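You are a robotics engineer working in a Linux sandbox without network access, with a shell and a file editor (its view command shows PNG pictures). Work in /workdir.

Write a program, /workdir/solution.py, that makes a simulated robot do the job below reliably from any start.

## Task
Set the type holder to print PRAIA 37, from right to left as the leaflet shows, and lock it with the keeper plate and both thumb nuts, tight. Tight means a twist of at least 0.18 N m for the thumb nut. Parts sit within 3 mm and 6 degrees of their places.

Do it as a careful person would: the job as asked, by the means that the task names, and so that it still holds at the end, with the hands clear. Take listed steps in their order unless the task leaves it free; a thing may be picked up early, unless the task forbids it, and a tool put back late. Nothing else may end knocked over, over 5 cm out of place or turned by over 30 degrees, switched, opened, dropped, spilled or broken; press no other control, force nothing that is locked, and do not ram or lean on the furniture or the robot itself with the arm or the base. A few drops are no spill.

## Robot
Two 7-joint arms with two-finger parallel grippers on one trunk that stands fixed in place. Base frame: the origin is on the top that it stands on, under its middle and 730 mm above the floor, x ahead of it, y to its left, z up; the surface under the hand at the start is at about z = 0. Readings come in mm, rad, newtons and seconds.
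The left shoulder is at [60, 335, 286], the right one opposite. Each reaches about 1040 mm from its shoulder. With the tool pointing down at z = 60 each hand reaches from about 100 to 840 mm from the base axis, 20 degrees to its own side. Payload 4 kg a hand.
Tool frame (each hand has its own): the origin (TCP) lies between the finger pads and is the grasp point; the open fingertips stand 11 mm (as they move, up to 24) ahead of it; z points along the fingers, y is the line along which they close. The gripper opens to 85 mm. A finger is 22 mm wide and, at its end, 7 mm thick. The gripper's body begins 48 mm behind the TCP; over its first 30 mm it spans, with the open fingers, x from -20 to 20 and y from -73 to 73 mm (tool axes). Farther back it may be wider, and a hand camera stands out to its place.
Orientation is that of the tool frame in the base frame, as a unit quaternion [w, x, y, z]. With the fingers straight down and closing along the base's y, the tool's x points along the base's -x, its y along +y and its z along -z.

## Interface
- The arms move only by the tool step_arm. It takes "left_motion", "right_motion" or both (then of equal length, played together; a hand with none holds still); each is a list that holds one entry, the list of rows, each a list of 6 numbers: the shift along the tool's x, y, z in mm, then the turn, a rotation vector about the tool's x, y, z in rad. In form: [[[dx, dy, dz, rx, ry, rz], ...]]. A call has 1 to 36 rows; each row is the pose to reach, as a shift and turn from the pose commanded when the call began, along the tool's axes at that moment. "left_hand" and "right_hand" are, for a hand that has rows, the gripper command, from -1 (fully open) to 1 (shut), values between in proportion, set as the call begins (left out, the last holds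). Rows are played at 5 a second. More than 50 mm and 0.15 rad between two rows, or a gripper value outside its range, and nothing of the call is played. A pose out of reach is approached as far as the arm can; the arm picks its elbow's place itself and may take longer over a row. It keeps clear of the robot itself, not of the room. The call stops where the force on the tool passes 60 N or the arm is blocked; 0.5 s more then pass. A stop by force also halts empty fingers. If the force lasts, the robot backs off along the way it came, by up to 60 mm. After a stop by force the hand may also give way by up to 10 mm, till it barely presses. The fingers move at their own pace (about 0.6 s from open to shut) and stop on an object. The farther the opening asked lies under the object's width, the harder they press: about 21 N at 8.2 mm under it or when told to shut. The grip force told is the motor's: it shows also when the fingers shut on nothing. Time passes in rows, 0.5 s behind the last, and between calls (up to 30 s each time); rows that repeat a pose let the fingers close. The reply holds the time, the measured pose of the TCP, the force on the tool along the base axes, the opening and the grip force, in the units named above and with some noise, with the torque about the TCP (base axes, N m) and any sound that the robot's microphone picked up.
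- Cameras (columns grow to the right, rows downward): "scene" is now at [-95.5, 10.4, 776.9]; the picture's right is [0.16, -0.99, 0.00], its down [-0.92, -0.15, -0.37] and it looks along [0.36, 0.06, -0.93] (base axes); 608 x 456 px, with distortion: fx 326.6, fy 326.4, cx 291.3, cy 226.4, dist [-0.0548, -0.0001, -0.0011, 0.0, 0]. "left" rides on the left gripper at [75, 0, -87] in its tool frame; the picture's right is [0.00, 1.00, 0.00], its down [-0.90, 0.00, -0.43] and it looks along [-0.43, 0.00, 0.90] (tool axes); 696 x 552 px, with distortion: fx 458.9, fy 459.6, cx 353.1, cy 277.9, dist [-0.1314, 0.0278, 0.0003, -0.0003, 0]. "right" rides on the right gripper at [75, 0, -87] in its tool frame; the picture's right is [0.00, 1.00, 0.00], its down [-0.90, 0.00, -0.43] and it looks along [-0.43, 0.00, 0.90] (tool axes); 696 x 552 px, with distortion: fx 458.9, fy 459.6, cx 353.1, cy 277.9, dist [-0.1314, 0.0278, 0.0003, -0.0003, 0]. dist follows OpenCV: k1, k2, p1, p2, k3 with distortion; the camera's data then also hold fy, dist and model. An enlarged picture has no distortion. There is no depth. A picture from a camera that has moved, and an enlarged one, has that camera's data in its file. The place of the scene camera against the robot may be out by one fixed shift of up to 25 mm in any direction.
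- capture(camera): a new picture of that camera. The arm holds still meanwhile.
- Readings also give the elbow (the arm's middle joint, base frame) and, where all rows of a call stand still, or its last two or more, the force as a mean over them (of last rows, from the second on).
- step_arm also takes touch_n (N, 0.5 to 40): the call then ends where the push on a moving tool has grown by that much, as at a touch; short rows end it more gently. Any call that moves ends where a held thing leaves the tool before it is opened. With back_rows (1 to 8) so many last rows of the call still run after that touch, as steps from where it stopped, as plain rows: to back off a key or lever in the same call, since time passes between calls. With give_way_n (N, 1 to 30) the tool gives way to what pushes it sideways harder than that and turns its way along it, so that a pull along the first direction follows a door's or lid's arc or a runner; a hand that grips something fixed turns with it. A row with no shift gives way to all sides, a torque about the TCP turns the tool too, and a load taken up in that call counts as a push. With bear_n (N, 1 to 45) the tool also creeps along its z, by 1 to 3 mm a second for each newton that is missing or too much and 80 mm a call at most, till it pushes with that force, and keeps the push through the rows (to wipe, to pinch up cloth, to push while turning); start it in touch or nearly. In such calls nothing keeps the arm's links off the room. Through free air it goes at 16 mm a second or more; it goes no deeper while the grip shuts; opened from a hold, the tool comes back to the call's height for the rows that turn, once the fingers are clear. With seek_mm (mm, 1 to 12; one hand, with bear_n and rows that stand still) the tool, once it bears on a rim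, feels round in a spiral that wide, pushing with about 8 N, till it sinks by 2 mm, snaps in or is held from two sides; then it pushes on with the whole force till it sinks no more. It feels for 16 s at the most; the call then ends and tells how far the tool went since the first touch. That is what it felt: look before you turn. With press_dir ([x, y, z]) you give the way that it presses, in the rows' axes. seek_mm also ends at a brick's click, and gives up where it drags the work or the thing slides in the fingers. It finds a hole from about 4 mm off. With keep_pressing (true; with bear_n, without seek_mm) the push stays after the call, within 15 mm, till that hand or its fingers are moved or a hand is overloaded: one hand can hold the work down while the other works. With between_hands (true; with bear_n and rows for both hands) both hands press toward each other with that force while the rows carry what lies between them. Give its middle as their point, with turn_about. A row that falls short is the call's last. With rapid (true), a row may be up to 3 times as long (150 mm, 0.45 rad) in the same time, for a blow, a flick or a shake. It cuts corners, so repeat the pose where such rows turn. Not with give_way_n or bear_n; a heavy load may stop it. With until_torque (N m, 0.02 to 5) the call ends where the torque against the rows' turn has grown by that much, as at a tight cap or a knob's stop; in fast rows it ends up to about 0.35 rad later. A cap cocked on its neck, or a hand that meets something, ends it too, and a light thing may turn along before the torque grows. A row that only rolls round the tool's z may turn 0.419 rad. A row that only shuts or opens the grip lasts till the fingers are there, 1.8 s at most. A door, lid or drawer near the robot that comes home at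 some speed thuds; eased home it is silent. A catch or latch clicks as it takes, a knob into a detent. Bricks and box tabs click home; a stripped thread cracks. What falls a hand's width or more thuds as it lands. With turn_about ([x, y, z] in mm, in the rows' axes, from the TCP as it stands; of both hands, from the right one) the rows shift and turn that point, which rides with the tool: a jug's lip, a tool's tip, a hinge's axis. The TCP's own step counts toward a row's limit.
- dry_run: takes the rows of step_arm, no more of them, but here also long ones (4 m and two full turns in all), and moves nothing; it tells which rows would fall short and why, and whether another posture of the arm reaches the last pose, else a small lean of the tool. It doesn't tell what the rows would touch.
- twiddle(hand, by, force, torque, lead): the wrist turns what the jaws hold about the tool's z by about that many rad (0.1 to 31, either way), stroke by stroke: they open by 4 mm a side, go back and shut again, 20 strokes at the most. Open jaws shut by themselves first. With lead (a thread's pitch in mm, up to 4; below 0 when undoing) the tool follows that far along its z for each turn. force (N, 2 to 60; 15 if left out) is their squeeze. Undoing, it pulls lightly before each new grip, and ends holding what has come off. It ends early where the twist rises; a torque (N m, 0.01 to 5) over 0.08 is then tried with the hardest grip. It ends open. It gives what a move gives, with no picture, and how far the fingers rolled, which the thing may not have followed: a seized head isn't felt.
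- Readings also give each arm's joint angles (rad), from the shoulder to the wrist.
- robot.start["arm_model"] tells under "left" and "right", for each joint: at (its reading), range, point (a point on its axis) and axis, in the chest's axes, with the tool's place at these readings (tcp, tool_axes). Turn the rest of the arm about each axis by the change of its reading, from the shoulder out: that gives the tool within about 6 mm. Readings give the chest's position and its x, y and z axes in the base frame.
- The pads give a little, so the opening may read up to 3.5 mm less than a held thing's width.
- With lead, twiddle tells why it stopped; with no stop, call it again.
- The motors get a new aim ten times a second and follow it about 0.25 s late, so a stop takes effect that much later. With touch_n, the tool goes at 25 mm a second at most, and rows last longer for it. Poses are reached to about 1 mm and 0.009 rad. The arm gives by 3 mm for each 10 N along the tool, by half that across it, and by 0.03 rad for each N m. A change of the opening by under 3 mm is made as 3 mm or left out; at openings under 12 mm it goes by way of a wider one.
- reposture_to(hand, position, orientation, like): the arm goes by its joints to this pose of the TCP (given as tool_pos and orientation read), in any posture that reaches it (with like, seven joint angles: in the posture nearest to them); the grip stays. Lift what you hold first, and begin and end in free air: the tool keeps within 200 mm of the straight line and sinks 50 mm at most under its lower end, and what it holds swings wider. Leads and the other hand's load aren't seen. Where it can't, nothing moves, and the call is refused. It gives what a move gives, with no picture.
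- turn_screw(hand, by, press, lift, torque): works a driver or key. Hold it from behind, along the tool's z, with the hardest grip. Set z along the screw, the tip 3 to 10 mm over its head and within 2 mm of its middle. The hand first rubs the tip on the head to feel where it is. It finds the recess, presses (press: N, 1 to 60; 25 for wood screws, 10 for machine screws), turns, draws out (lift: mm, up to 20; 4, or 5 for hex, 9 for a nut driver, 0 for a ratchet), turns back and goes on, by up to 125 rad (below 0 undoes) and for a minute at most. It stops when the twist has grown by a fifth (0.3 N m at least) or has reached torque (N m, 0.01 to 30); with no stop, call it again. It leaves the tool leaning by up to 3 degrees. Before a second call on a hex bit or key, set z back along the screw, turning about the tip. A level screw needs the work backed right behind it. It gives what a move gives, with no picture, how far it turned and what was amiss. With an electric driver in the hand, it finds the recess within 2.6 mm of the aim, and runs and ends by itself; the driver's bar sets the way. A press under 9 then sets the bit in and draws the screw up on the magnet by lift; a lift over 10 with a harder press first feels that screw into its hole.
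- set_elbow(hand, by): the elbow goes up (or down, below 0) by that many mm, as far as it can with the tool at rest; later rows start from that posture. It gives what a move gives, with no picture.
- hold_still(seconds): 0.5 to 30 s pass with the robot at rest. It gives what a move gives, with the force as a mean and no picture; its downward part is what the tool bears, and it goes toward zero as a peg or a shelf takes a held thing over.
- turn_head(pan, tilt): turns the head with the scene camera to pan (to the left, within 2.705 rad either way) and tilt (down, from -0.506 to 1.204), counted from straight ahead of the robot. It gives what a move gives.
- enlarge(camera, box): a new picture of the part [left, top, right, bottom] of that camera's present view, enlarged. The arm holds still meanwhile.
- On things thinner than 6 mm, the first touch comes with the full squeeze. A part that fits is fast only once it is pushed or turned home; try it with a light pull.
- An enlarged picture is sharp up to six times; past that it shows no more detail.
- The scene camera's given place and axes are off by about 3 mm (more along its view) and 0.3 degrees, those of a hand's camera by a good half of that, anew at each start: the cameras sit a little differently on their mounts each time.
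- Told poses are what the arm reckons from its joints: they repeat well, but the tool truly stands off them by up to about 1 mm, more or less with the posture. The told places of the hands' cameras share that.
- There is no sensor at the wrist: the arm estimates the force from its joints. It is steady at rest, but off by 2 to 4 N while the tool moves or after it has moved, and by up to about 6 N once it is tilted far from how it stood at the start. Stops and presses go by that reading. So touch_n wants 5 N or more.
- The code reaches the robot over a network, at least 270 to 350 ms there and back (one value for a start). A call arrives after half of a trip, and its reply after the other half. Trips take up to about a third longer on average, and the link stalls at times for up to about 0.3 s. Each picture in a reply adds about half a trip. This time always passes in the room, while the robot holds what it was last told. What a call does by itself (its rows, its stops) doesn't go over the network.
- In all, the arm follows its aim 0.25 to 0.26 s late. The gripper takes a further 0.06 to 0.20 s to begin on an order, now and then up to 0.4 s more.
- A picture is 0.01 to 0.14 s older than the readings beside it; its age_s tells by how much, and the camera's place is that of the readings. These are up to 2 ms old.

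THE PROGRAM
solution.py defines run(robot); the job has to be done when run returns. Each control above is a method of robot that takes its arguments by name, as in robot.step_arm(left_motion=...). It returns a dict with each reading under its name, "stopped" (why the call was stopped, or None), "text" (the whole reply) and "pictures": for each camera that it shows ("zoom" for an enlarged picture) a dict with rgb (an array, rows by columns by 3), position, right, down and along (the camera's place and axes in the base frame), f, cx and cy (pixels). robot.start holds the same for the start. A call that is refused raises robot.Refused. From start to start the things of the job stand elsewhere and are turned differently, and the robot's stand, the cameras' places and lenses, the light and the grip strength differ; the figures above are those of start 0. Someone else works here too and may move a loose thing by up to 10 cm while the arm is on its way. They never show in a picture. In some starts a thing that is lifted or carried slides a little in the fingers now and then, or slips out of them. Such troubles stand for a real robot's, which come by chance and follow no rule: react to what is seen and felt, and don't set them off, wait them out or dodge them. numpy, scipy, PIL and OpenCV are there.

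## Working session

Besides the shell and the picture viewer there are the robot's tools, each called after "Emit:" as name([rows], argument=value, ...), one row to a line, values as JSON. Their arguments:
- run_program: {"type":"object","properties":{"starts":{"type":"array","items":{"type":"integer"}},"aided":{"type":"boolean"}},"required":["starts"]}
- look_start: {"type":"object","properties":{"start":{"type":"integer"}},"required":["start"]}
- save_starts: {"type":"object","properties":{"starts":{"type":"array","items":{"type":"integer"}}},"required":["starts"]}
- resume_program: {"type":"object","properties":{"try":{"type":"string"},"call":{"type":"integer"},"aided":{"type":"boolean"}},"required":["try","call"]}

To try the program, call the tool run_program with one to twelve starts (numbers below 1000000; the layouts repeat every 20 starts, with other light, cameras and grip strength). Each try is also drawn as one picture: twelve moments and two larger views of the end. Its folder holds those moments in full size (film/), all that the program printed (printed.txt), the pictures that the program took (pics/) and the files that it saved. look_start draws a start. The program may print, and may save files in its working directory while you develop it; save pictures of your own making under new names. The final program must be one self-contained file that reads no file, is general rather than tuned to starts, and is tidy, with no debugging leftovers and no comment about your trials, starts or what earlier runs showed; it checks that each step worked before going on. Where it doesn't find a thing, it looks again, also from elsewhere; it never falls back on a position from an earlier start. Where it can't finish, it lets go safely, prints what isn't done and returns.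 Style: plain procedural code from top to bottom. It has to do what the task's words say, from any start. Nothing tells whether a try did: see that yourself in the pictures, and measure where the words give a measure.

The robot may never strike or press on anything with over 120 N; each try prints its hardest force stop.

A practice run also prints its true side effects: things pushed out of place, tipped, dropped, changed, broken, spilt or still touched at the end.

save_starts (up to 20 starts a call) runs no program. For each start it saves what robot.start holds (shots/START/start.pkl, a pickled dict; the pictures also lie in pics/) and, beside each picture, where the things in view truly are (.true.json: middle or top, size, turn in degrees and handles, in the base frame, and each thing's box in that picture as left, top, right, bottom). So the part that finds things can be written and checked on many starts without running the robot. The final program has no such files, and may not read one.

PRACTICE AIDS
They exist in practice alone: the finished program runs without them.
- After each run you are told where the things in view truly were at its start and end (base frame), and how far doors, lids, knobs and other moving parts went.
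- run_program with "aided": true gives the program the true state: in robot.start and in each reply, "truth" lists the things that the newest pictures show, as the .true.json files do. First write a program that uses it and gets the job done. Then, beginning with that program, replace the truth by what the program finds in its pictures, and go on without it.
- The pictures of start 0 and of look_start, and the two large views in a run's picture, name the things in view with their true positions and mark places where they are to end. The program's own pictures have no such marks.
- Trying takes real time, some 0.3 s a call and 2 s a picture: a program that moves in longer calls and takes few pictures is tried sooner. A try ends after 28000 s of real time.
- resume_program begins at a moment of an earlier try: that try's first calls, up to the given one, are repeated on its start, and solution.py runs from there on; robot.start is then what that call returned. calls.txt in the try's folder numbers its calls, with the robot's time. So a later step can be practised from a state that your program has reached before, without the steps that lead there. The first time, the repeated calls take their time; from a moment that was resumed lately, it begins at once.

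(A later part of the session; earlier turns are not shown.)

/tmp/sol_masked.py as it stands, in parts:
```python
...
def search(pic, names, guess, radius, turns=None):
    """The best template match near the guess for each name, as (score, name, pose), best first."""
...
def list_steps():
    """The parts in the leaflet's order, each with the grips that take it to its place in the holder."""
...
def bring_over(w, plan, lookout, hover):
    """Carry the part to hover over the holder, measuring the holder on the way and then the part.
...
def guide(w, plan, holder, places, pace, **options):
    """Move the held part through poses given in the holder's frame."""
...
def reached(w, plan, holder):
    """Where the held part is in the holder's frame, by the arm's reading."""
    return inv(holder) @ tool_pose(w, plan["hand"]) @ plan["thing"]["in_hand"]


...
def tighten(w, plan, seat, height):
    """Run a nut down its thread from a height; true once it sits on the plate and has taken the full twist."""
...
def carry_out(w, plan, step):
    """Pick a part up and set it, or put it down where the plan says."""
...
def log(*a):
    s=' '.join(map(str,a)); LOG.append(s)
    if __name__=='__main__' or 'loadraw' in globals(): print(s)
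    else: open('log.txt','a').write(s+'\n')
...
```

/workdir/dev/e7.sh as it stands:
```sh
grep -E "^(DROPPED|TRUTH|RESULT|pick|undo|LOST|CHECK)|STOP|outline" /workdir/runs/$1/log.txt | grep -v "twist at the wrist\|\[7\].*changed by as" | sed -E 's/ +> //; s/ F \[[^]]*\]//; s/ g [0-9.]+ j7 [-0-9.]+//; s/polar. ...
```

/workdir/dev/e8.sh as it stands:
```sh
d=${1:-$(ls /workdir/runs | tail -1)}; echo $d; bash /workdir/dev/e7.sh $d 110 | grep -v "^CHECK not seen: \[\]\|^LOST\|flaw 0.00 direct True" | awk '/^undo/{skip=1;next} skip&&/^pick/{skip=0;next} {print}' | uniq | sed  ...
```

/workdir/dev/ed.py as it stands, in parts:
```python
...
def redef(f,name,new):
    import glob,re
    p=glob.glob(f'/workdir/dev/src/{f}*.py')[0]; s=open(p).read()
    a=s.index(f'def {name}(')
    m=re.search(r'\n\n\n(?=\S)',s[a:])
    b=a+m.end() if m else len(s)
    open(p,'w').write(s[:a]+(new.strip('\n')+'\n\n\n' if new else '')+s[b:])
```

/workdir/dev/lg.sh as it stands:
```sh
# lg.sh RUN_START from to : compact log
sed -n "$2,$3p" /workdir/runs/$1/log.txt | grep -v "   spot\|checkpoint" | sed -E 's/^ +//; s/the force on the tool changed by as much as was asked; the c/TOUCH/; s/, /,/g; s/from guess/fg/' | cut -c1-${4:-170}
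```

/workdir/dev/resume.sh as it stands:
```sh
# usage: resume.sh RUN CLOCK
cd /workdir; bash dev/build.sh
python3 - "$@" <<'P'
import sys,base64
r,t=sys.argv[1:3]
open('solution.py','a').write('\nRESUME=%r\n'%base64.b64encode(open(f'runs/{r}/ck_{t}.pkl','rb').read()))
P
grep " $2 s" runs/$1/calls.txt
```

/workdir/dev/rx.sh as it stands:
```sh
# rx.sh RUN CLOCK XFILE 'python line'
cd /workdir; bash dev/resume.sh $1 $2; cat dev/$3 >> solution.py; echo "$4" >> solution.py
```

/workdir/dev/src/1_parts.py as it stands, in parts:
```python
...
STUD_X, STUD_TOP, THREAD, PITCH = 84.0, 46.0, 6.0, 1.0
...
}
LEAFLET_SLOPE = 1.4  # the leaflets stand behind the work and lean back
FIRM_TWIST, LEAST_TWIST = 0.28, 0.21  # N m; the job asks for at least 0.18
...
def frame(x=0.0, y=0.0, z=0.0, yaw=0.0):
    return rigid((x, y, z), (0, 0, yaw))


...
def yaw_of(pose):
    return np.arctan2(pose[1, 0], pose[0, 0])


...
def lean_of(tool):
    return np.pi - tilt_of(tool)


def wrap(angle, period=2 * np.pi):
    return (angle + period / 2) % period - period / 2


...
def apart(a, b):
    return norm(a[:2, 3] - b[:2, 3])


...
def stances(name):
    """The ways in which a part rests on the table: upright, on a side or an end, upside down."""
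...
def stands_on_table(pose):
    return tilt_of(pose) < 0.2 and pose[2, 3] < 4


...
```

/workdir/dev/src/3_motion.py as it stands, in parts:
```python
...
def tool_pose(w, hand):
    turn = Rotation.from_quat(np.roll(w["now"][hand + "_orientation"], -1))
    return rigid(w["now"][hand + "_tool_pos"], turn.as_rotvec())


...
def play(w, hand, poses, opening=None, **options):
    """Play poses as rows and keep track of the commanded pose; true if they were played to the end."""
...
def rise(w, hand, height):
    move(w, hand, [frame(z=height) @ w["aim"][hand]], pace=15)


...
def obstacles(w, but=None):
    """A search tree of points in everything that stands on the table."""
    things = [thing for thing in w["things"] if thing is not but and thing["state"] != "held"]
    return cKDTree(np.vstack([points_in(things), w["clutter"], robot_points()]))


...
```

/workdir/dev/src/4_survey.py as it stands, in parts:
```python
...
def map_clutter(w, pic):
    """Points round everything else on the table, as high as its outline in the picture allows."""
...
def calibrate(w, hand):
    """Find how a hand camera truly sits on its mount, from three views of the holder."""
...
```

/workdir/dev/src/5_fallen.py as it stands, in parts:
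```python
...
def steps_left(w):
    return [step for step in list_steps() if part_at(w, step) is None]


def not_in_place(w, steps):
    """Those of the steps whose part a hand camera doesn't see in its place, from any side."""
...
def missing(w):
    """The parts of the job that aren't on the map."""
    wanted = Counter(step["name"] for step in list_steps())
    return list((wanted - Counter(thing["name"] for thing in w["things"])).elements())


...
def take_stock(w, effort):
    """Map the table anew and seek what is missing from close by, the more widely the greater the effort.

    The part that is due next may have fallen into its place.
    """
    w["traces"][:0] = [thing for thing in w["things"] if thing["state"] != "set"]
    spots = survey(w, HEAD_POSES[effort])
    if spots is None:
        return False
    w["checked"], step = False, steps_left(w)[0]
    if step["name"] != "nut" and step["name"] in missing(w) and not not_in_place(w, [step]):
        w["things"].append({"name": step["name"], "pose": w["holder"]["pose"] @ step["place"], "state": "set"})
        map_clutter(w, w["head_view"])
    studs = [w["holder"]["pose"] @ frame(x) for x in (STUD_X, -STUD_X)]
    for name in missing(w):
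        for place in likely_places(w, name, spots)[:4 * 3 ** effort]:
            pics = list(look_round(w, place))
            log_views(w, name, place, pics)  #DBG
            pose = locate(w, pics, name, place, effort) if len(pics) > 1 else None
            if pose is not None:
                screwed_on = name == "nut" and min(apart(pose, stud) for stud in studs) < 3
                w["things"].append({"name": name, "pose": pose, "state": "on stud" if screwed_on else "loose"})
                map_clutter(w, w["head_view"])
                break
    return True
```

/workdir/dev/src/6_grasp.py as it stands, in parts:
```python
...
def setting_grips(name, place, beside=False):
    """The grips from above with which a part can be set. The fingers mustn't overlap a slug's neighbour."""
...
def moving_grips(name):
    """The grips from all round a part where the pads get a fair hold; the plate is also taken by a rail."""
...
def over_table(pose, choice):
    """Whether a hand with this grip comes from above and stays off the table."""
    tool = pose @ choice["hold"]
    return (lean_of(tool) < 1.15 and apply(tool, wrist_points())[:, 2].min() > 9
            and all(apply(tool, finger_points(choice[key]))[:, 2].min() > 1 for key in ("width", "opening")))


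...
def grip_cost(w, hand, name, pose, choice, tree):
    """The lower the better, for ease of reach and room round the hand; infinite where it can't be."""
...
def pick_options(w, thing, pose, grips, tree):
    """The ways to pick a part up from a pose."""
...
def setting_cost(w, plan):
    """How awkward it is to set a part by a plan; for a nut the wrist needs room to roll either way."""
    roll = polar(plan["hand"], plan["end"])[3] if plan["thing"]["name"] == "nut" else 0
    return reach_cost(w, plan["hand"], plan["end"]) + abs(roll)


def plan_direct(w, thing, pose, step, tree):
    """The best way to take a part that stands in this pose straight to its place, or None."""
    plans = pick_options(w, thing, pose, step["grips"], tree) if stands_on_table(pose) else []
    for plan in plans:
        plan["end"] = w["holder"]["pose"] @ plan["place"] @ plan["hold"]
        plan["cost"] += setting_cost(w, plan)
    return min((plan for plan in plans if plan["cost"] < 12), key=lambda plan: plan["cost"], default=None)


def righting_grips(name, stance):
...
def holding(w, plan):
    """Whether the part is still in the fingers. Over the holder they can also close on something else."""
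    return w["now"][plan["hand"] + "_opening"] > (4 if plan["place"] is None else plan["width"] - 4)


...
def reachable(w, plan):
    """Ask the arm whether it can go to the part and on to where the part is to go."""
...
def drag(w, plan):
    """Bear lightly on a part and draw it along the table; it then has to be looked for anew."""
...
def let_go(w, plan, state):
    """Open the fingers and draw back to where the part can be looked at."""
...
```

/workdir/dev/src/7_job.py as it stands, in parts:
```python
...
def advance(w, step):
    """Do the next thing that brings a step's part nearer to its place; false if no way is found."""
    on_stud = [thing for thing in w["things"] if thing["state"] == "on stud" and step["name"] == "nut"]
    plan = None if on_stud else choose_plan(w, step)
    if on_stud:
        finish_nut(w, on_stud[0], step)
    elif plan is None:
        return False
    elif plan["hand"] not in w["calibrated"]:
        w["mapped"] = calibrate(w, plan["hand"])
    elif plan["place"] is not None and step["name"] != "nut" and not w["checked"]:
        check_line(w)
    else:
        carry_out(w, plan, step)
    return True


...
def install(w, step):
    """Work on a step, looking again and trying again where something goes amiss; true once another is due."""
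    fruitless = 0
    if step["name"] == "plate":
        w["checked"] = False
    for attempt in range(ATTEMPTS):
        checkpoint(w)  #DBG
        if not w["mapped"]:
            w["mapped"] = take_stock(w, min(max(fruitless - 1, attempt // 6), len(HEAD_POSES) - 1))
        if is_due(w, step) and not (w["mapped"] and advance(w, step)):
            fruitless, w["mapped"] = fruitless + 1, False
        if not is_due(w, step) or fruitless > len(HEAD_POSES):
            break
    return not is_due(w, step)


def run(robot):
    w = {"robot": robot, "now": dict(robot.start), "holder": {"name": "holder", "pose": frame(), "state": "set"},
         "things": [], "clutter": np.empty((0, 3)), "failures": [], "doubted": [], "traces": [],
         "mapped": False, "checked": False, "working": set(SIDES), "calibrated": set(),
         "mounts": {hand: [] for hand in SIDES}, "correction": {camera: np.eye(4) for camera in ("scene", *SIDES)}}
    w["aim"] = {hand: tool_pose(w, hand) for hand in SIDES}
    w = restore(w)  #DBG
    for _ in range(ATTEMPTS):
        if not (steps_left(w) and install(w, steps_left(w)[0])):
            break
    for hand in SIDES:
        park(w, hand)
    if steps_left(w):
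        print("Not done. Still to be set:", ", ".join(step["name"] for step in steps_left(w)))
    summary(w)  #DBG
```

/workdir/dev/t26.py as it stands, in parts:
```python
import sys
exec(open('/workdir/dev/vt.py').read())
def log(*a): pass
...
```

```bash
cd /workdir; bash dev/e8.sh 040_start237 400 | cut -c1-110 | grep -v "quality 0.[34]\|^CHECK" | head -22; grep -A5 "pick-drag" runs/040_start237/log.txt | sed -E 's/ +> //; s/ o [0-9].* e [0-9]+//; s/the force on the tool changed.*/TOUCH/; s/, /,/g' | sed -n '8,20p' | cut -c1-120
```

```text
040_start237
pick-drag A left cost 0.50 pull [-31.  24.   0.]
TRUTH [([29.0,49.0,12.0],-89,0),([-127.0,-96.0,12.0],-114,0)]
pick A right cost 0.48 width 18.0 flaw 0.21  
RESULT ('A',True)
pick-drag I left cost 0.50 pull [-24. -26.   0.]
TRUTH [([-24.0,50.0,6.0],179,90)]
outline I quality 0.82 middle [428.2 147.1   6.5] tilt 88
pick I left cost 1.64 width 0 flaw 0.00  
TRUTH [([-24.0,50.0,6.0],179,90)]
outline I quality 0.73 middle [428.2 147.2   6.7] tilt 89
pick I left cost 1.61 width 0 flaw 0.00  
TRUTH [([-24.0,50.0,6.0],179,90)]
outline I quality 0.76 middle [428.2 146.9   6.8] tilt 90
pick I left cost 1.68 width 0 flaw 0.00  
TRUTH [([-24.0,50.0,6.0],179,90)]
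outline I quality 0.75 middle [428.2 146.9   6.5] tilt 90
pick I left cost 1.67 width 0 flaw 0.00  
TRUTH [([-24.0,50.0,6.0],179,90)]
outline I quality 0.76 middle [428.  146.8   6.8] tilt 89
pick I left cost 1.68 width 0 flaw 0.00  
TRUTH [([-24.0,50.0,6.0],179,90)]
pick-drag I left cost 0.50 pull [-24. -26.   0.]
t420.4 l n20 [1.0] at [453.3,174.6,78.8] err [1.0,1.8,-2.6] F [1.3,0.2,-1.5]  
t423.5 l n11 [8] at [453.2,173.7,37.8] err [0.9,0.9,-1.6] F [1.8,0.4,-0.4]  
t425.7 l n10 [7] at [453.2,174.0,35.9] err [0.9,1.2,8.5] F [0.3,0.5,-0.6] STOP TOUCH
t429.6 l n15 [20] at [430.3,147.9,35.7] err [2.0,1.1,1.9] F [2.2,3.4,2.4]  
t431.6 l n5 [] at [428.5,147.4,78.8] err [0.2,0.6,0.0] F [0.6,1.5,-2.3]  
```

```bash
cd /workdir; python3 - <<'P'
import sys
sys.path.insert(0,'/workdir/dev'); from ed import *
sub('7_','''    elif plan["place"] is not None and step["name"] != "nut" and not w["checked"]:''','''    elif "pull" in plan:
        drag(w, plan)
    elif plan["place"] is not None and step["name"] != "nut" and not w["checked"]:''')
P
bash dev/rx.sh 031_start237 181.1 x9.py 'CASES=[(2,0,1,3),(3,1,-1,3),(5,3,1,3),(6,2,1,3),(8,0,-1,3),(9,0,1,4)]'
```

```text
93 181.1 s step_arm
```

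Emit:
resume_program(try="031_start237", call=93, aided=true)

```text
start 237: the program ran to its end; ended at 2705 s after 1104 calls; force stops 0; side effects: none; picture: runs/041_start237/film.png
truly, at the start (base frame, mm): type holder middle [425.0, 122.0, 23.0], turned -88.0 degrees; letter p slug middle [338.0, 362.0, 12.0], turned 20.0 degrees; letter r slug middle [130.0, 89.0, 12.0], turned 82.0 degrees; letter a slug middle [205.0, 245.0, 12.0], turned -146.0 degrees; letter i slug middle [448.0, -36.0, 12.0], turned -130.0 degrees; letter a slug middle [278.0, 243.0, 12.0], turned 158.0 degrees; figure three slug middle [189.0, 129.0, 12.0], turned -139.0 degrees; figure seven slug middle [198.0, 85.0, 12.0], turned -83.0 degrees; keeper plate middle [294.0, 112.0, 4.0], turned -87.0 degrees; thumb nut middle [363.0, -38.0, 8.0], turned -150.0 degrees; thumb nut middle [436.0, -117.0, 8.0], turned 100.0 degrees; foil die leaflet middle [634.0, 316.0, 133.0], turned -90.0 degrees; figure four slug middle [400.0, 265.0, 12.0], turned -90.0 degrees; heel tip middle [360.0, -318.0, 135.0], turned -90.0 degrees; heel lift middle [360.0, -318.0, 126.0], turned -90.0 degrees; heel trim middle [360.0, -318.0, 118.0], turned -90.0 degrees
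truly, at the end (base frame, mm): type holder middle [425.0, 122.0, 23.0], turned -88.0 degrees; letter p slug middle [382.0, 67.0, 26.0], turned -88.0 degrees; letter r slug middle [382.0, 83.0, 26.0], turned -88.0 degrees; letter a slug middle [379.0, 132.0, 26.0], turned -88.0 degrees; letter i slug middle [380.0, 115.0, 26.0], turned 93.0 degrees; letter a slug middle [381.0, 100.0, 26.0], turned -87.0 degrees; figure three slug middle [379.0, 158.0, 26.0], turned -88.0 degrees; figure seven slug middle [378.0, 174.0, 26.0], turned -88.0 degrees; keeper plate middle [380.0, 120.0, 26.0], turned -88.0 degrees; thumb nut middle [383.0, 36.0, 38.0], turned 176.0 degrees; thumb nut middle [376.0, 204.0, 38.0], turned 7.0 degrees; scrap tray middle [320.0, -645.0, 15.0], turned -90.0 degrees; lasted sandal middle [360.0, -408.0, 74.0], turned -90.0 degrees
[('A', True), ('I', True), ('3', True), ('7', True), ('nut', True), ('nut', True)]
```

```bash
cd /workdir; bash dev/e8.sh 041_start237 400 | cut -c1-100 | grep -v "quality 0.[34]\|^CHECK" | sed 's/ middle.*//; s/\.0\([],]\)/\1/g' | head -70
```

```text
041_start237
pick-drag A left cost 0.50 pull [-31.  24.   0.]
TRUTH [([25,46,12],-89,0),([-127,-96,12],-114,0)]
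pick A right cost 0.48 width 18.0 flaw 0.21  
RESULT ('A',True)
pick-drag I left cost 0.50 pull [-24. -26.   0.]
TRUTH [([-24,51,6],-180,90)]
outline I quality 0.80
pick-drag I left cost 1.56 pull [21. 21.  0.]
TRUTH [([-43,72,6],179,90)]
outline I quality 0.82
pick I left cost 4.09 width 20.0 flaw 1.04  
RESULT ('I',True)
pick-drag A left cost 1.71 pull [ 21. -21.   0.]
TRUTH [([45,66,12],-89,0),([20,1,26],1,0)]
t805.5 l n7 [] at [260.3,105,100.7] err [-80.3,16.1,0.5] o 0.0 e 612 STOP LEFT
pick-drag 3 left cost 0.50 pull [-25.  29.   0.]
TRUTH [([24,-149,8],86,90)]
outline 3 quality 0.74
pick 3 left cost 1.06 width 26.0 flaw 0.88  
TRUTH [([102,-173,8],-4,90)]
outline 3 quality 0.75
pick 3 left cost 0.30 width 25.6 flaw 0.15  
t1007.3 l n5 [] at [211.9,11,56.3] err [-28.8,58.2,-0] o 0.0 e 649 STOP LEFT
TRUTH [([100,-178,8],13,90)]
outline 3 quality 0.77
pick 3 left cost 0.40 width 25.6 flaw 0.15  
TRUTH [([162,-150,8],13,90)]
outline 3 quality 0.76
pick 3 left cost 0.34 width 25.6 flaw 0.17  
TRUTH [([192,-151,8],12,90)]
outline 3 quality 0.77
pick 3 right cost 2.17 width 20.0 flaw 1.38  
pick 3 left cost 0.89 width 20.0 flaw 0.40  
RESULT ('3',True)
pick-drag 7 left cost 0.50 pull [-27.  24.   0.]
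TRUTH [([28,51,7],-179,90)]
outline 7 quality 0.79
pick-drag 7 left cost 1.22 pull [ 21. -21.   0.]
TRUTH [([48,71,7],-179,90)]
outline 7 quality 0.84
pick 7 left cost 1.55 width 25.6 flaw 0.17  
TRUTH [([162,-142,7],151,90)]
outline 7 quality 0.72
pick 7 left cost 2.80 width 20.0 flaw 1.18  
t1829.2 l n16 [] at [338.3,15.7,110.2] err [-42.4,-79.2,19.3] o 0.0 e 646 STOP LEFT
TRUTH [([137,-68,12],53,0)]
RESULT ('7',True)
pick-drag nut left cost 0.00 pull [-24. -26.   0.]
TRUTH [([158,-23,8],-62,0),([-25,50,8],109,0)]
outline nut quality 0.85
RESULT ('nut',True)
pick-drag nut left cost 0.00 pull [-26.  23.   0.]
TRUTH [([84,-1,38],-96,0),([-26,50,8],109,0)]
outline nut quality 0.85
pick-drag nut left cost 1.55 pull [21. 21.  0.]
TRUTH [([84,-1,38],-96,0),([-46,71,8],109,0)]
TRUTH [([84,-0,38],-96,0),([-46,72,8],108,0)]
TRUTH [([84,-1,38],-96,0),([-84,-1,44],104,0)]
outline nut quality 0.78
RESULT ('nut',True)
```

```bash
cd /workdir; n=$(grep -n "pick-drag nut left cost 1.55" runs/041_start237/log.txt | cut -d: -f1); bash dev/lg.sh 041_start237 $((n+8)) $((n+62)) 150 | sed -E 's/ F \[[^]]*\]//; s/ g [0-9.]+ j7 [-0-9.]+ e [0-9]+//' | grep -v "VERIFY\|reposture"
```

```text
TRUTH [([84.0,-1.0,38.0],-96,0),([-46.0,71.0,8.0],109,0)]
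measure holder: holder score 0.85 share 0.96 [379.61 120.24 -0.09 | -0.1 -0.0 -87.72] fg [0.06 -0.45 -0.09 | -0.1 -0.0 -0.10]
dry run: left hand would fall short: row 13,14 (row 13: joint 6,7 at its end (1 is at the shoulder); short by 2.0 mm and 0.192 rad; another posture of
pick nut left cost 1.72 width 26.8 flaw 0.00 direct True polar [-0.39,421.13,34.53,-0.61,0.0,0.0] to [-0.38,340.64,64.53,0.02,0.0,0.0]
> t2365.9 l n19 [0.16] at [430.7,175.9,79.8] err [0.7,1.1,-2.7] o 36.0  
measure nut: nut score 0.91 share 0.95 [448.75 168.87 0.20 | 0.0 0.0 -15.50] fg [-0.37 -0.52 0.20 | 0.0 0.0 0.44]
> t2370.0 l n6 [12,0.16] at [449.0,170.1,46.3] err [0.3,1.2,-1.1] o 36.0  
> t2371.8 l n5 [8] at [449.3,169.7,34.2] err [0.6,0.8,-0.5] o 36.0  
> t2373.5 l n2 [1.0] at [449.3,169.7,34.4] err [0.3,0.4,-0.1] o 26.2  
> t2375.2 l n4 [] at [449.0,169.1,64.1] err [-0.0,-0.2,-0.4] o 26.2  
> t2378.5 l n9 [] at [361.5,224.3,93.9] err [0.1,0.6,-0.3] o 26.2  
measure plate: plate score 0.36 share 0.96 [379.78 120.30 22.61 | -0.1 -0.0 -87.70] fg [0.01 -0.27 0.61 | -0.1 -0.0 -0.07]
> t2380.6 l n3 [] at [377.1,204.0,88.5] err [0.3,-0.1,-0.3] o 26.2  
measure nut: nut score 0.66 share 0.81 [376.20 204.54 54.62 | 0.1 -0.0 -51.86] fg [-0.41 -0.20 0.14 | 0.0 0.1 0.06]
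in hand change [-0.41 -0.20 0.14 | 0.0 0.1 0.06] opening 26.2
holder share 1.00 [379.88 120.22 22.69 | -0.1 -0.0 -87.70]
> t2383.8 l n4 [8] at [377.0,204.4,83.7] err [-0.3,0.4,0.4] o 26.2  
part at [-84.45 -0.17 48.94 | 0.2 -0.0 35.85] for [-84.00 0.00 48.50 | 0.0 0.0 36.00]
> t2385.9 l n13 [7] at [377.9,204.0,80.2] err [0.7,-0.0,12.4] o 26.2 STOP TOUCH 
part at [-83.98 0.78 45.44 | 0.2 -0.1 35.85] for [-84.00 0.00 33.00 | 0.0 0.0 36.00]
> t2388.8 l n10 [] at [377.8,204.0,80.2] err [0.5,-0.0,2.0] o 26.2  
part at [-83.98 0.52 45.44 | 0.0 0.1 36.46] for [-84.00 0.00 43.44 | 0.0 0.0 36.00]
> t2390.5 l n9 [7] at [377.7,204.1,80.0] err [0.5,0.1,12.2] o 26.2 STOP TOUCH 
part at [-84.12 0.36 45.24 | -0.0 0.2 36.36] for [-84.00 0.00 33.00 | 0.0 0.0 36.00]
> t2393.9 l n13 [] at [377.5,204.4,79.9] err [0.2,0.4,1.9] o 26.2  
part at [-84.43 0.18 45.14 | -0.0 0.2 36.36] for [-84.00 0.00 43.24 | 0.0 0.0 36.00]
> t2395.7 l n9 [7] at [377.4,204.2,79.8] err [0.2,0.2,12.0] o 26.2 STOP TOUCH 
part at [-84.23 0.07 45.04 | -0.0 0.2 36.36] for [-84.00 0.00 33.00 | 0.0 0.0 36.00]
> t2400.5 l n20 [] at [377.1,204.1,80.0] err [-0.2,0.1,2.2] o 26.2  
part at [-84.14 -0.24 45.24 | -0.0 0.2 36.36] for [-84.00 0.00 43.04 | 0.0 0.0 36.00]
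> t2402.2 l n9 [7] at [377.4,203.9,79.6] err [0.2,-0.1,11.8] o 26.2 STOP TOUCH 
part at [-83.93 0.06 44.84 | -0.0 0.2 36.36] for [-84.00 0.00 33.00 | 0.0 0.0 36.00]
put down at [449.25 169.27 0.00 | 0.0 0.0 -15.94]
> t2404.1 l n5 [] at [377.6,204.0,109.2] err [0.3,-0.0,1.4] o 26.2  
> t2406.6 l n7 [] at [449.8,169.3,65.6] err [-0.2,-0.2,1.4] o 26.2  
> t2408.9 l n7 [8] at [449.8,169.5,42.4] err [-0.2,-0.0,0.2] o 26.2  
> t2411.1 l n7 [7] at [450.3,169.3,34.3] err [0.4,-0.2,1.6] o 26.2  
> t2412.1 l n1 [] at [450.3,169.4,34.3] err [0.4,-0.1,0.9] o 26.2  
> t2413.6 l n2 [0.16] at [450.3,169.4,34.3] err [0.4,-0.1,0.9] o 35.7  
> t2415.7 l n6 [0.16] at [430.6,175.5,81.6] err [0.1,0.3,0.3] o 35.7  
> t2420.5 l n19 [] at [84.9,698.0,259.7] err [-1.3,-1.1,-0.3] o 35.7  
TRUTH [([84.0,-0.0,38.0],-96,0),([-46.0,72.0,8.0],108,0)]
measure holder: holder score 0.85 share 0.95 [379.59 120.24 -0.04 | -0.1 -0.0 -87.73] fg [0.04 -0.18 -0.04 | -0.1 -0.0 -0.03]
pick nut right cost 2.21 width 26.8 flaw 0.00 direct True polar [0.91,633.5,34.53,0.2,0.0,0.0] to [1.04,620.87,64.53,0.07,0.0,0.0]
```

```bash
cd /workdir; n=$(grep -n "pick-drag nut left cost 1.55" runs/041_start237/log.txt | cut -d: -f1); bash dev/lg.sh 041_start237 $((n+70)) $((n+125)) 130 | sed -E 's/ F \[[^]]*\]//; s/ g [0-9.]+ j7 [-0-9.]+ e [0-9]+//' | grep -v "VERIFY\|reposture\|measure holder\|o 85.0" | head -36; echo; grep -h "for \[-\?84.00 0.00 33.00" runs/02[79]_*/log.txt runs/031*/log.txt | awk '{print int($5)}' | sort -n | uniq -c | tr '\n' ' '
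```

```text
measure plate: plate score 0.71 share 0.91 [380.41 119.87 22.15 | -0.0 0.1 -87.58] fg [0.44 0.63 0.15 | -0.0 0.1 0.11]
> t2451.2 r n3 [] at [377.4,203.9,87.6] err [0.4,-0.2,-0.8] o 26.2  
measure nut: nut score 0.58 share 0.88 [377.69 203.80 51.34 | -0.5 0.1 -15.11] fg [0.31 0.29 -2.46 | -0.7 0.0 0.27]
in hand change [0.31 0.29 -2.46 | -0.7 0.0 0.27] opening 26.2
holder share 1.00 [380.26 119.86 22.15 | -0.0 0.1 -87.52]
> t2453.7 r n2 [8] at [376.7,203.7,85.7] err [0.3,0.1,0.2] o 26.2  
part at [-84.08 0.57 48.66 | 0.1 -0.4 72.05] for [-84.00 0.00 48.50 | 0.0 0.0 72.00]
> t2456.0 r n13 [7] at [376.3,203.5,81.4] err [-0.1,-0.1,11.4] o 26.2 STOP TOUCH 
part at [-83.84 0.11 44.36 | -0.0 -0.4 72.13] for [-84.00 0.00 33.00 | 0.0 0.0 72.00]
> t2458.9 r n10 [] at [376.4,203.6,79.7] err [-0.0,0.0,0.3] o 26.2  
part at [-84.00 -0.15 42.65 | -0.1 0.2 72.05] for [-84.00 0.00 42.36 | 0.0 0.0 72.00]
> t2461.4 r n9 [7] at [377.4,203.7,75.3] err [1.0,0.1,5.3] o 0.0 STOP TOUCH 
part at [-84.05 0.96 38.25 | -0.1 0.0 72.05] for [-84.00 0.00 33.00 | 0.0 0.0 72.00]
> t2463.0 r n2 [0.16] at [376.1,203.5,73.3] err [-0.3,-0.1,-2.0] o 36.0  
> t2465.1 r n6 [0.16] at [377.1,182.9,121.4] err [-0.2,0.1,-1.5] o 36.0  
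LOST
> t2472.2 r n28 [] at [84.0,-698.4,260.1] err [-2.2,0.7,0.1] o 36.0  
TRUTH [([84.0,-1.0,38.0],-96,0),([-84.0,-1.0,44.0],104,0)]
outline nut quality 0.78 middle [376.  204.1  44.1] tilt 0 z [0.01 0.   1.  ] x [ 0.  1. -0.] low 36.0
> t2505.6 l n14 [0.16] at [375.7,204.1,115.6] err [-0.3,0.0,-0.0] o 35.7  
> t2508.6 l n11 [8] at [376.0,204.2,70.1] err [0.0,0.1,-0.5] o 35.7  
> t2570.3 l n1 [15,0.08,14.99] at [375.7,203.9,68.6] err [0.0,0.0,0.0] o 41.6  
nut [0.26 0.36 3.73 | -0.0 -0.0 -15.47] share 0.76
> t2572.7 l n1 [] at [375.7,203.9,68.6] err [-0.3,-0.2,0.3] o 41.6  
> t2637.2 l n1 [15,0.08,13.79] at [376.1,204.0,66.0] err [0.0,0.0,0.0] o 41.6  
nut [0.19 -0.01 1.53 | -0.1 0.2 -13.57] share 0.76
> t2639.7 l n1 [] at [375.4,203.8,66.2] err [-0.6,-0.3,0.1] o 41.6  
> t2692.2 l n1 [np.float64(12.62),0.28,8.74] at [375.8,203.8,65.0] err [0.0,0.0,0.0] o 41.3 
nut [0.27 0.53 0.16 | 0.1 -0.1 6.79] share 0.76
> t2695.0 l n2 [0.16] at [375.8,203.8,65.0] err [0.0,0.0,0.0] o 36.4  
> t2697.0 l n6 [0.16] at [395.2,209.2,113.2] err [0.3,0.2,0.1] o 36.4  
RESULT ('nut',True)
> t2703.9 l n30 [] at [84.6,698.3,261.5] err [-1.6,-0.8,1.5] o 36.4  

      5 34      53 35       2 36       3 39       1 40       1 43      21 44      19 45 
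```

```bash
cd /workdir; grep -h "for \[-\?84.00 0.00 \(33.00\|48.50\)" runs/02[79]_*/log.txt runs/03[1-9]*/log.txt runs/04*/log.txt | awk '/48.50 \|.*\]$/&&/for \[-?84.00 0.00 48.50/{if(n)print n, (z>40?"fail":"ok"); n=0; next} {n++; z=$5} END{print n,(z>40?"fail":"ok")}' | sort | uniq -c | tr '\n' ' '; grep -n "checkpoint" runs/036_start237/log.txt | tail -3; bash dev/rx.sh 031_start237 293.1 x8.py 'SEED=11; STEPS=[5,5,5,6,6,6,8,8,8,8,9,9,9,9]'
```

```text
     43 1 ok      20 2 ok       5 3 ok       5 4 fail       1 4 ok 503:== checkpoint 2017.8
525:== checkpoint 2052.9
556:== checkpoint 2283.2
160 293.1 s step_arm
```

```bash
cd /workdir; python3 - <<'P'
import glob,re
for f in sorted(glob.glob('runs/0[234]*/log.txt')):
    if f[5:8]<'027': continue
    cur=None; L=open(f).read().split('\n'); out=[]
    for i,l in enumerate(L):
        if l.startswith('pick nut'): cur=dict(h=l.split()[2][0],z=[],ih=None,nut=None); out.append(cur)
        elif l.startswith('pick'): cur=None
        if cur is None: continue
        if 'in hand change' in l: cur['ih']=l.split('change ')[1].split(' opening')[0]; cur['sh']=L[i-1].split('share ')[1][:4]
        m=re.search(r'part at \[(\S+) (\S+) (\S+) .* for \[(\S+) 0.00 33.00',l)
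        if m: cur['z'].append((round(float(m[1])-float(m[4]),1),round(float(m[2]),1),round(float(m[3]),1)))
    for k,c in enumerate(out):
        if len(c['z'])>2: print(f[5:-8],c['h'],c['ih'],c['sh'],c['z'][0],c['z'][-1],len(c['z']))
P
```

```text
027_start201 r [0.22 -0.02 -0.10 | -0.2 0.1 0.04] 0.93 (-0.2, 0.2, 45.2) (1.0, -0.3, 35.1) 3
027_start206 r [-0.19 -0.27 -0.36 | -0.1 0.1 0.10] 0.85 (-0.0, -0.5, 43.9) (0.2, -0.0, 35.1) 3
027_start208 l [-0.45 0.05 -0.10 | 0.1 0.1 -0.13] 0.89 (0.0, 0.4, 44.2) (0.0, 0.3, 35.4) 3
029_start214 r [-0.13 -0.20 -0.19 | -0.2 0.1 0.17] 0.86 (-0.2, 0.1, 45.3) (0.2, -0.5, 44.9) 4
029_start214 r [-0.07 -0.06 -0.22 | -0.1 -0.1 0.08] 0.85 (-0.4, 0.2, 45.4) (0.5, -0.1, 44.8) 4
029_start215 l [-0.38 0.42 1.33 | 0.2 0.0 -0.11] 0.78 (0.4, 0.5, 45.5) (-0.1, -0.2, 44.7) 4
029_start215 l [-0.28 -0.05 -0.07 | 0.2 -0.1 -0.13] 0.88 (0.0, 0.3, 45.1) (1.3, 0.5, 45.3) 4
031_start236 r [-0.08 -0.06 -0.09 | 0.2 -0.2 -0.06] 0.88 (0.1, 0.1, 45.0) (0.9, -0.3, 39.3) 4
031_start239 r [-0.05 -0.11 -0.24 | -0.4 0.0 0.07] 0.84 (-0.4, 0.2, 44.7) (0.4, -0.1, 35.0) 3
039_start237 l [-0.02 -0.24 0.06 | 0.1 0.2 0.04] 0.77 (0.2, 0.4, 45.2) (-0.3, -0.2, 35.4) 3
041_start237 l [-0.41 -0.20 0.14 | 0.0 0.1 0.06] 0.81 (0.0, 0.8, 45.4) (0.1, 0.1, 44.8) 4
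```

Emit:
resume_program(try="031_start237", call=160, aided=true)

```text
start 237: the program ran to its end; ended at 4612 s after 2113 calls; force stops 0; side effects: wj slug spare was pushed out of place; picture: runs/042_start237/film.png
truly, at the start (base frame, mm): type holder middle [425.0, 122.0, 23.0], turned -88.0 degrees; letter p slug middle [338.0, 362.0, 12.0], turned 20.0 degrees; letter r slug middle [130.0, 89.0, 12.0], turned 82.0 degrees; letter a slug middle [205.0, 245.0, 12.0], turned -146.0 degrees; letter i slug middle [448.0, -36.0, 12.0], turned -130.0 degrees; letter a slug middle [278.0, 243.0, 12.0], turned 158.0 degrees; figure three slug middle [189.0, 129.0, 12.0], turned -139.0 degrees; figure seven slug middle [198.0, 85.0, 12.0], turned -83.0 degrees; keeper plate middle [294.0, 112.0, 4.0], turned -87.0 degrees; thumb nut middle [363.0, -38.0, 8.0], turned -150.0 degrees; thumb nut middle [436.0, -117.0, 8.0], turned 100.0 degrees; foil die leaflet middle [634.0, 316.0, 133.0], turned -90.0 degrees; figure four slug middle [400.0, 265.0, 12.0], turned -90.0 degrees; heel tip middle [360.0, -318.0, 135.0], turned -90.0 degrees; heel lift middle [360.0, -318.0, 126.0], turned -90.0 degrees; heel trim middle [360.0, -318.0, 118.0], turned -90.0 degrees
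truly, at the end (base frame, mm): type holder middle [423.0, 121.0, 23.0], turned -89.0 degrees; letter p slug middle [379.0, 70.0, 26.0], turned -89.0 degrees; letter r slug middle [379.0, 85.0, 26.0], turned -89.0 degrees; letter a slug middle [378.0, 103.0, 26.0], turned -89.0 degrees; letter i slug middle [378.0, 118.0, 26.0], turned -89.0 degrees; letter a slug middle [378.0, 133.0, 26.0], turned -89.0 degrees; figure three slug middle [377.0, 158.0, 26.0], turned -89.0 degrees; figure seven slug middle [377.0, 174.0, 26.0], turned -89.0 degrees; keeper plate middle [378.0, 121.0, 26.0], turned -89.0 degrees; thumb nut middle [379.0, 37.0, 44.0], turned 91.0 degrees; thumb nut middle [376.0, 205.0, 44.0], turned 55.0 degrees; scrap tray middle [320.0, -645.0, 15.0], turned -90.0 degrees; lasted sandal middle [360.0, -408.0, 74.0], turned -90.0 degrees
3:ok 3:ok 3:ok 7:ok 7:ok 7:ok nut:ok nut:ok nut:ok nut:ok nut:ok nut:ok nut:ok nut:ok
```

```bash
cd /workdir; grep -E "^(DROPPED|RESULT|pick|put down)|outline|spot .* [4L] score .* share 0.[6-9]|STOP" runs/042_start237/log.txt | grep -v "\[7\].*changed by\|quality 0.[234]" | sed -E 's/^ +//; s/ z \[.*//; s/ polar.*//; s/spot \[[^]]*\] (.) score.*share [0-9.]+ \[([-0-9]+)\.[0-9]+ ([-0-9]+)\..* ([-0-9]+)\.[0-9]+\]/@\1 \2 \3 \4/; s/ F \[.*STOP/ STOP/' > /tmp/ev; grep -n "^@" /tmp/ev | awk '{k=substr($1,length($1)); v=int($2/6)" "int($3/6); if(v!=last[k]) print; last[k]=v}' | tr '\n' ';'; grep -c "^@4" /tmp/ev; grep -c "^@L" /tmp/ev; grep -n "^@4" /tmp/ev | tail -1;  grep -n "^@L" /tmp/ev | tail -1; wc -l /tmp/ev
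```

```text
3:@4 400 264 -90;4:@L 338 -94 -90;15:@4 397 262 -90;16:@L 337 -96 -90;25:@4 401 282 -132;26:@L 338 -94 -89;45:@4 402 282 -132;50:@4 401 282 -132;164:@4 399 280 -132;165:@L 337 -96 -90;181:@4 401 282 -132;182:@L 338 -94 -89;33
33
223:@4 401 282 -132
224:@L 338 -94 -90
226 /tmp/ev
```

```bash
cd /workdir; sed -n 12,28p /tmp/ev | cut -c1-130; n=$(grep -n "^DROPPED" runs/042_start237/log.txt | sed -n 3p | cut -d: -f1); grep "^TRUTH" runs/042_start237/log.txt | head -3
```

```text
put down at [330.00 300.00 0.00 | 0.0 0.0 152.14]
pick 3 right cost 2.23 width 20.0 flaw 0.00 direct True
put down at [330.00 300.00 0.00 | 0.0 0.0 152.14]
@4 397 262 -90
@L 337 -96 -90
pick 3 right cost 0.63 width 15.8 flaw 0.21 direct False
put down at [360.00 330.00 0.00 | 0.0 0.0 122.44]
pick 3 left cost 1.52 width 20.0 flaw 0.00 direct True
RESULT ('3', True, True)
pick 3 left cost 1.62 width 20.0 flaw 0.56 direct False
put down at [330.00 330.00 0.00 | 0.0 0.0 -87.53]
pick 3 left cost 0.42 width 20.0 flaw 0.00 direct True
DROPPED 3 [-72.   4.  75.]
@4 401 282 -132
@L 338 -94 -89
outline 3 quality 0.52 middle [385.6 114.7  47.8] tilt 10
outline 3 quality 0.81 middle [403.4 246.1   8.3] tilt 90
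TRUTH [([-33.0, -49.0, 12.0], 32, 101)]
TRUTH [([-124.0, 30.0, 8.0], 41, 90)]
TRUTH [([140.0, -25.0, 12.0], 35, 180)]
```

```bash
cd /workdir; python3 - <<'P'
import glob,re,numpy as np
n=0;sv=0;miss=0
for f in sorted(glob.glob('runs/0[234]*/log.txt')):
    S={}
    for l in open(f):
        m=re.search(r'spot .* ([4L]) score (\S+) share (\S+) \[(\S+) (\S+) .* (\S+)\]',l)
        if m and float(m[2])>0.7 and float(m[3])>0.55: S.setdefault(m[1],[]).append([float(m[k]) for k in (4,5,6,2,3)])
    if S and max(map(len,S.values()))>1: n+=1
    if len({len(v) for v in S.values()})>1 or len(S)==1: print('uneven',f[5:-8],{k:len(v) for k,v in S.items()})
    for k,v in S.items():
        v=np.array(v); d=v-v[0]; d[:,2]=(d[:,2]+180)%360-180
        bad=(np.hypot(d[:,0],d[:,1])>27)|(abs(d[:,2])>8)
        if bad.any(): print(f[5:-8],k,v[0].round(2).tolist(),v[bad][0].round(2).tolist(),bad.sum(),len(v))
print(n)
P
```

```text
042_start237 4 [400.04, 264.49, -90.07, 0.96, 0.93] [401.92, 282.12, -132.22, 0.95, 0.94] 30 33
37
```

```bash
cd /workdir; rm -rf dev/src_v4; cp -r dev/src dev/src_v4; python3 - <<'P'
import sys
sys.path.insert(0,'/workdir/dev'); from ed import *
sub('1_','''LEAFLET_SLOPE =''','''SPARES = ("4", "L")  # slugs that aren't needed and have to stay where they are
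LEAFLET_SLOPE =''')
redef('5_','part_at','''def all_steps(w):
    """The leaflet's steps, and then one for each spare slug, in case a falling part knocks it away from its home."""
    return list_steps() + [{"name": name, "home": home, "grips": setting_grips(name, inv(w["holder"]["pose"]) @ home)}
                           for name, home in w["homes"].items()]


def fulfils(w, thing, step):
    pose = thing["pose"]
    if "home" in step:
        turn = wrap(yaw_of(pose) - yaw_of(step["home"]))
        return stands_on_table(pose) and apart(pose, step["home"]) < 35 and abs(turn) < 0.4
    return thing["state"] == "set" and apart(pose, w["holder"]["pose"] @ step["place"]) < 8


def part_at(w, step):
    """The part that is on the map in a step's place, or None."""
    return next((thing for thing in w["things"] if thing["name"] == step["name"] and fulfils(w, thing, step)), None)
''')
sub('5_','return [step for step in list_steps() if part_at(w, step) is None]','return [step for step in all_steps(w) if part_at(w, step) is None]')
sub('5_','wanted = Counter(step["name"] for step in list_steps())','wanted = Counter(step["name"] for step in all_steps(w))')
sub('5_','''    w["traces"][:0] =''','''    w["homes"] = w["homes"] or {thing["name"]: thing["pose"] for thing in w["things"] if thing["name"] in SPARES}
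    w["traces"][:0] =''')
sub('5_','''    w["checked"], step = False, steps_left(w)[0]
    if step["name"] != "nut" and step["name"] in missing(w) and not not_in_place(w, [step]):
        w["things"].append({"name": step["name"], "pose": w["holder"]["pose"] @ step["place"], "state": "set"})
        map_clutter(w, w["head_view"])
''','''    w["checked"] = False
    for step in steps_left(w)[:1]:
        if step["name"] not in ("nut", *SPARES) and step["name"] in missing(w) and not not_in_place(w, [step]):
            w["things"].append({"name": step["name"], "pose": w["holder"]["pose"] @ step["place"], "state": "set"})
            map_clutter(w, w["head_view"])
''')
sub('6_','''        plan["cost"] += setting_cost(w, plan)
''','''        plan["cost"] += setting_cost(w, plan)
        if "home" in step:
            plan.update(place=None, spot=step["home"])
''')
sub('7_','''"doubted": [], "traces": [],''','''"doubted": [], "traces": [], "homes": {},''')
redef('7_','set_nut','''def start_nut(w, plan, holder):
    """Lower a nut over its stud's tip to the thread; where wiggling doesn't do it, the hand feels for the bore."""
    hand, target = plan["hand"], frame(z=THREAD) @ plan["place"]
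    wiggles = [(0, 1), (1, 0), (0, -1), (-1, 0)]
    if ease_down(w, plan, holder, target, wiggles, 3):
        return True
    if not holding(w, plan):
        return False
    play(w, hand, [w["aim"][hand]] * 2, bear_n=8, seek_mm=3)
    w["aim"][hand] = tool_pose(w, hand)
    log("SEEK", w["now"]["text"][:300])  #DBG
    return ease_down(w, plan, holder, target, wiggles, 3)


def set_nut(w, plan):
    place = plan["place"]
    back = frame(*-25 * (place @ plan["hold"])[:2, 0], 30)
    holder = bring_over(w, plan, back @ place, frame(z=24) @ place)
    if not (holder is not None
            and guide(w, plan, holder, [frame(z=STUD_TOP + 2.5 - place[2, 3]) @ place], 3, touch_n=8)
            and start_nut(w, plan, holder)):
        return False
    tight = tighten(w, plan, holder @ place, THREAD)
    let_go(w, plan, "set")
    plan["thing"]["pose"] = w["holder"]["pose"] @ place
    return tight
''')
sub('7_','''    log("SEEK", w["now"]["text"][:300])  #DBG
''','''    log("SEEK", w["now"]["text"][:300])  #DBG
    target[:2, 3] = reached(w, plan, holder)[:2, 3]
''')
P
cat > dev/x10.py <<'P'

_start,_ease=start_nut,ease_down
def start_nut(w,plan,holder):
    global ease_down
    hand=plan['hand']; out=[]
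    for off in ((1,0),(0,-1.5),(-1.4,1.4),(0.5,0.6),(-0.8,-0.5)):
        H=holder@frame(*off); first=[True]
        def ease_down(w,plan,holder,target,wig,press=0):
            if first: first.clear(); guide(w,plan,holder,[frame(z=-press)@target],1.5,free=False,touch_n=7); return False
            return _ease(w,plan,holder,target,wig,press)
        guide(w,plan,H,[frame(z=STUD_TOP+2.5-plan['place'][2,3])@plan['place']],3)
        out.append(bool(_start(w,plan,H))); rise(w,hand,16)
    ease_down=_ease; print(out)
    guide(w,plan,holder,[frame(z=STUD_TOP+2.5-plan['place'][2,3])@plan['place']],3)
    return _start(w,plan,holder)
_restore=restore
def restore(w):
    w=_restore(w); w['homes']={t['name']:t['pose'] for t in w['things'] if t['name'] in SPARES}; w['mapped']=False
    w['homes']['4']=frame(400.04,264.49,0,np.radians(-90.07)); return w
P
grep -nE "^(== checkpoint|RESULT|pick plate)" runs/042_start237/log.txt | grep -A3 "pick plate" | head -12
```

```text
1105:pick plate left cost 0.40 width 42.0 flaw 0.00 direct True polar [-0.75, 319.08, 23.86, 0.27, 0.0, 0.0] to [-0.58, 381.96, 45.86, 0.45, 0.0, 0.0]
1126:== checkpoint 2359.9
1138:== checkpoint 2382.9
1164:== checkpoint 2454.2
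```

```bash
cd /workdir; python3 - <<'P'
s=open('dev/x10.py').read().split('_restore=restore')[0]
s+='''_restore=restore
def restore(w):
    w=_restore(w); w['homes']={t['name']:t['pose'] for t in w['things'] if t['name'] in SPARES}
    for name,stance,move_by in (('4',0,frame(-15,5,0,0.8)),('L',1,frame(10,-10,0,0.3))):
        th=[t for t in w['things'] if t['name']==name][0]; tree=obstacles(w,th); st=stances(name)[stance]; s=th['pose']@move_by@st
        opts=sorted((p for p in pick_options(w,th,th['pose'],moving_grips(name),tree) if over_table(st,p)),key=lambda p:p['cost']+2*lean_of(st@p['hold'])**2+grip_cost(w,p['hand'],name,s,p,tree))[:20]
        for p in opts:
            plan={**p,'place':None,'spot':s,'end':s@p['hold']}
            if plan['hand'] not in w['calibrated']: calibrate(w,plan['hand'])
            if reachable(w,plan): carry_out(w,plan,None); break
    w['mapped']=False; w['failures'].clear(); return w
'''
open('dev/x10.py','w').write(s)
P
bash dev/rx.sh 031_start237 354.6 x10.py ''
```

```text
202 354.6 s step_arm
```

Emit:
resume_program(try="031_start237", call=202)

```text
start 237: the program ran to its end; ended at 2870 s after 921 calls; force stops 1, the hardest at 121 N; side effects: wj slug spare was pushed out of place; picture: runs/043_start237/film.png
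truly, at the start (base frame, mm): type holder middle [425.0, 122.0, 23.0], turned -88.0 degrees; letter p slug middle [338.0, 362.0, 12.0], turned 20.0 degrees; letter r slug middle [130.0, 89.0, 12.0], turned 82.0 degrees; letter a slug middle [205.0, 245.0, 12.0], turned -146.0 degrees; letter i slug middle [448.0, -36.0, 12.0], turned -130.0 degrees; letter a slug middle [278.0, 243.0, 12.0], turned 158.0 degrees; figure three slug middle [189.0, 129.0, 12.0], turned -139.0 degrees; figure seven slug middle [198.0, 85.0, 12.0], turned -83.0 degrees; keeper plate middle [294.0, 112.0, 4.0], turned -87.0 degrees; thumb nut middle [363.0, -38.0, 8.0], turned -150.0 degrees; thumb nut middle [436.0, -117.0, 8.0], turned 100.0 degrees; foil die leaflet middle [634.0, 316.0, 133.0], turned -90.0 degrees; figure four slug middle [400.0, 265.0, 12.0], turned -90.0 degrees; heel tip middle [360.0, -318.0, 135.0], turned -90.0 degrees; heel lift middle [360.0, -318.0, 126.0], turned -90.0 degrees; heel trim middle [360.0, -318.0, 118.0], turned -90.0 degrees
truly, at the end (base frame, mm): type holder middle [395.0, 120.0, 23.0], turned -97.0 degrees; letter p slug middle [344.0, 72.0, 26.0], turned -97.0 degrees; letter r slug middle [346.0, 87.0, 26.0], turned -97.0 degrees; letter a slug middle [347.0, 105.0, 26.0], turned -97.0 degrees; letter i slug middle [349.0, 120.0, 26.0], turned -97.0 degrees; letter a slug middle [351.0, 134.0, 26.0], turned -97.0 degrees; figure three slug middle [354.0, 162.0, 26.0], turned -96.0 degrees; figure seven slug middle [356.0, 177.0, 26.0], turned -96.0 degrees; keeper plate middle [350.0, 124.0, 26.0], turned -97.0 degrees; thumb nut middle [359.0, 208.0, 38.0], turned -110.0 degrees; thumb nut middle [340.0, 41.0, 38.0], turned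 102.0 degrees; scrap tray middle [320.0, -645.0, 15.0], turned -90.0 degrees; lasted sandal middle [359.0, -409.0, 74.0], turned -90.0 degrees
[True, True, False, False, True]
[True, False, True, False, True]
[True, True, False, False, False]
[True, True, True, True, True]
[True, False, True, False, False]
[True, True, True, False, True]
[True, True, True, False, True]
[True, True, True, True, False]
[True, True, True, True, True]
Not done. Still to be set: 4
set 10 picks 15 lost 6 touch 136
```

```bash
cd /workdir; f=runs/043_start237/log.txt; grep -nE "^(pick|put down|LOST)|outline|STOP|SHORT|REFUSED" $f | grep -v "\[7\].*changed by\|quality 0.[234]\|twist at\|\[8, 3\]" | sed -E 's/: +>?/:/; s/ z \[.*//; s/ polar.*//; s/ F \[.*STOP/ STOP/; s/, /,/g; s/the force on the tool changed by as.*/TOUCH/' | cut -c1-130 | head -60; grep "^SEEK" $f | head -2 | cut -c1-300
```

```text
3:pick 4 left cost 0.83 width 20.0 flaw 0.31 direct False
9: t384.8 l n5 [] at [400.0,264.7,65.9] err [0.2,-0.2,0.4] STOP the held thing left the tool; the commanded pose is now the  
12:LOST
16:pick L right cost 2.06 width 20.0 flaw 0.99 direct False
26:put down at [329.16 -104.90 6.75 | 0.0 90.0 -72.85]
30: t429.1 r n10 [] at [341.2,-131.1,64.3] err [2.2,5.5,9.3] STOP the force on the tool passed its limit at 121 N (the reading 
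45:LOST
56:outline 4 quality 0.80 middle [396.7 250.1   8.6] tilt 91
57:pick 4 left cost 2.28 width 26.0 flaw 1.07 direct False
63:put down at [420.00 300.00 8.50 | 0.0 90.0 -131.84]
70:LOST
83:outline 4 quality 0.81 middle [411.7 290.6   9.1] tilt 90
85:pick 4 left cost 0.29 width 25.6 flaw 0.28 direct False
91:put down at [450.00 300.00 8.50 | -0.0 90.0 -162.07]
98:LOST
111:outline 4 quality 0.80 middle [437.4 296.1   8.8] tilt 90
114:pick 4 right cost 3.01 width 20.0 flaw 0.91 direct False
123:put down at [390.00 330.00 0.00 | 0.0 0.0 -50.58]
159:pick plate left cost 0.47 width 42.0 flaw 0.00 direct True
181:pick nut left cost 0.30 width 26.8 flaw 0.00 direct True
345:put down at [362.66 -37.99 0.00 | 0.0 0.0 -6.07]
362:pick nut right cost 0.72 width 26.8 flaw 0.00 direct True
502:put down at [434.78 -117.10 0.00 | 0.0 0.0 -8.20]
519:pick nut left cost 0.79 width 26.8 flaw 0.00 direct True
683:put down at [363.12 -38.53 0.00 | 0.0 0.0 -6.26]
700:pick nut right cost 0.82 width 26.8 flaw 0.00 direct True
840:put down at [434.35 -116.41 0.00 | 0.0 0.0 -8.59]
857:pick nut left cost 0.92 width 26.8 flaw 0.00 direct True
997:put down at [363.60 -38.46 0.00 | 0.0 0.0 -6.59]
1014:pick nut right cost 0.78 width 26.8 flaw 0.00 direct True
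1148:LOST
1160:outline nut quality 0.78 middle [341.3  39.9  41.9] tilt 1
1178:pick nut left cost 0.77 width 26.8 flaw 0.00 direct True
1330:put down at [363.11 -39.49 0.00 | 0.0 0.0 -7.14]
1346:pick nut right cost 0.77 width 26.8 flaw 0.00 direct True
1498:put down at [362.98 -40.11 0.00 | 0.0 0.0 -6.91]
1514:pick nut left cost 0.99 width 26.8 flaw 0.00 direct True
1648:LOST
1660:outline nut quality 0.77 middle [359.9 208.3  42.3] tilt 0
SEEK clock: 755.7
SEEK clock: 765.6
```

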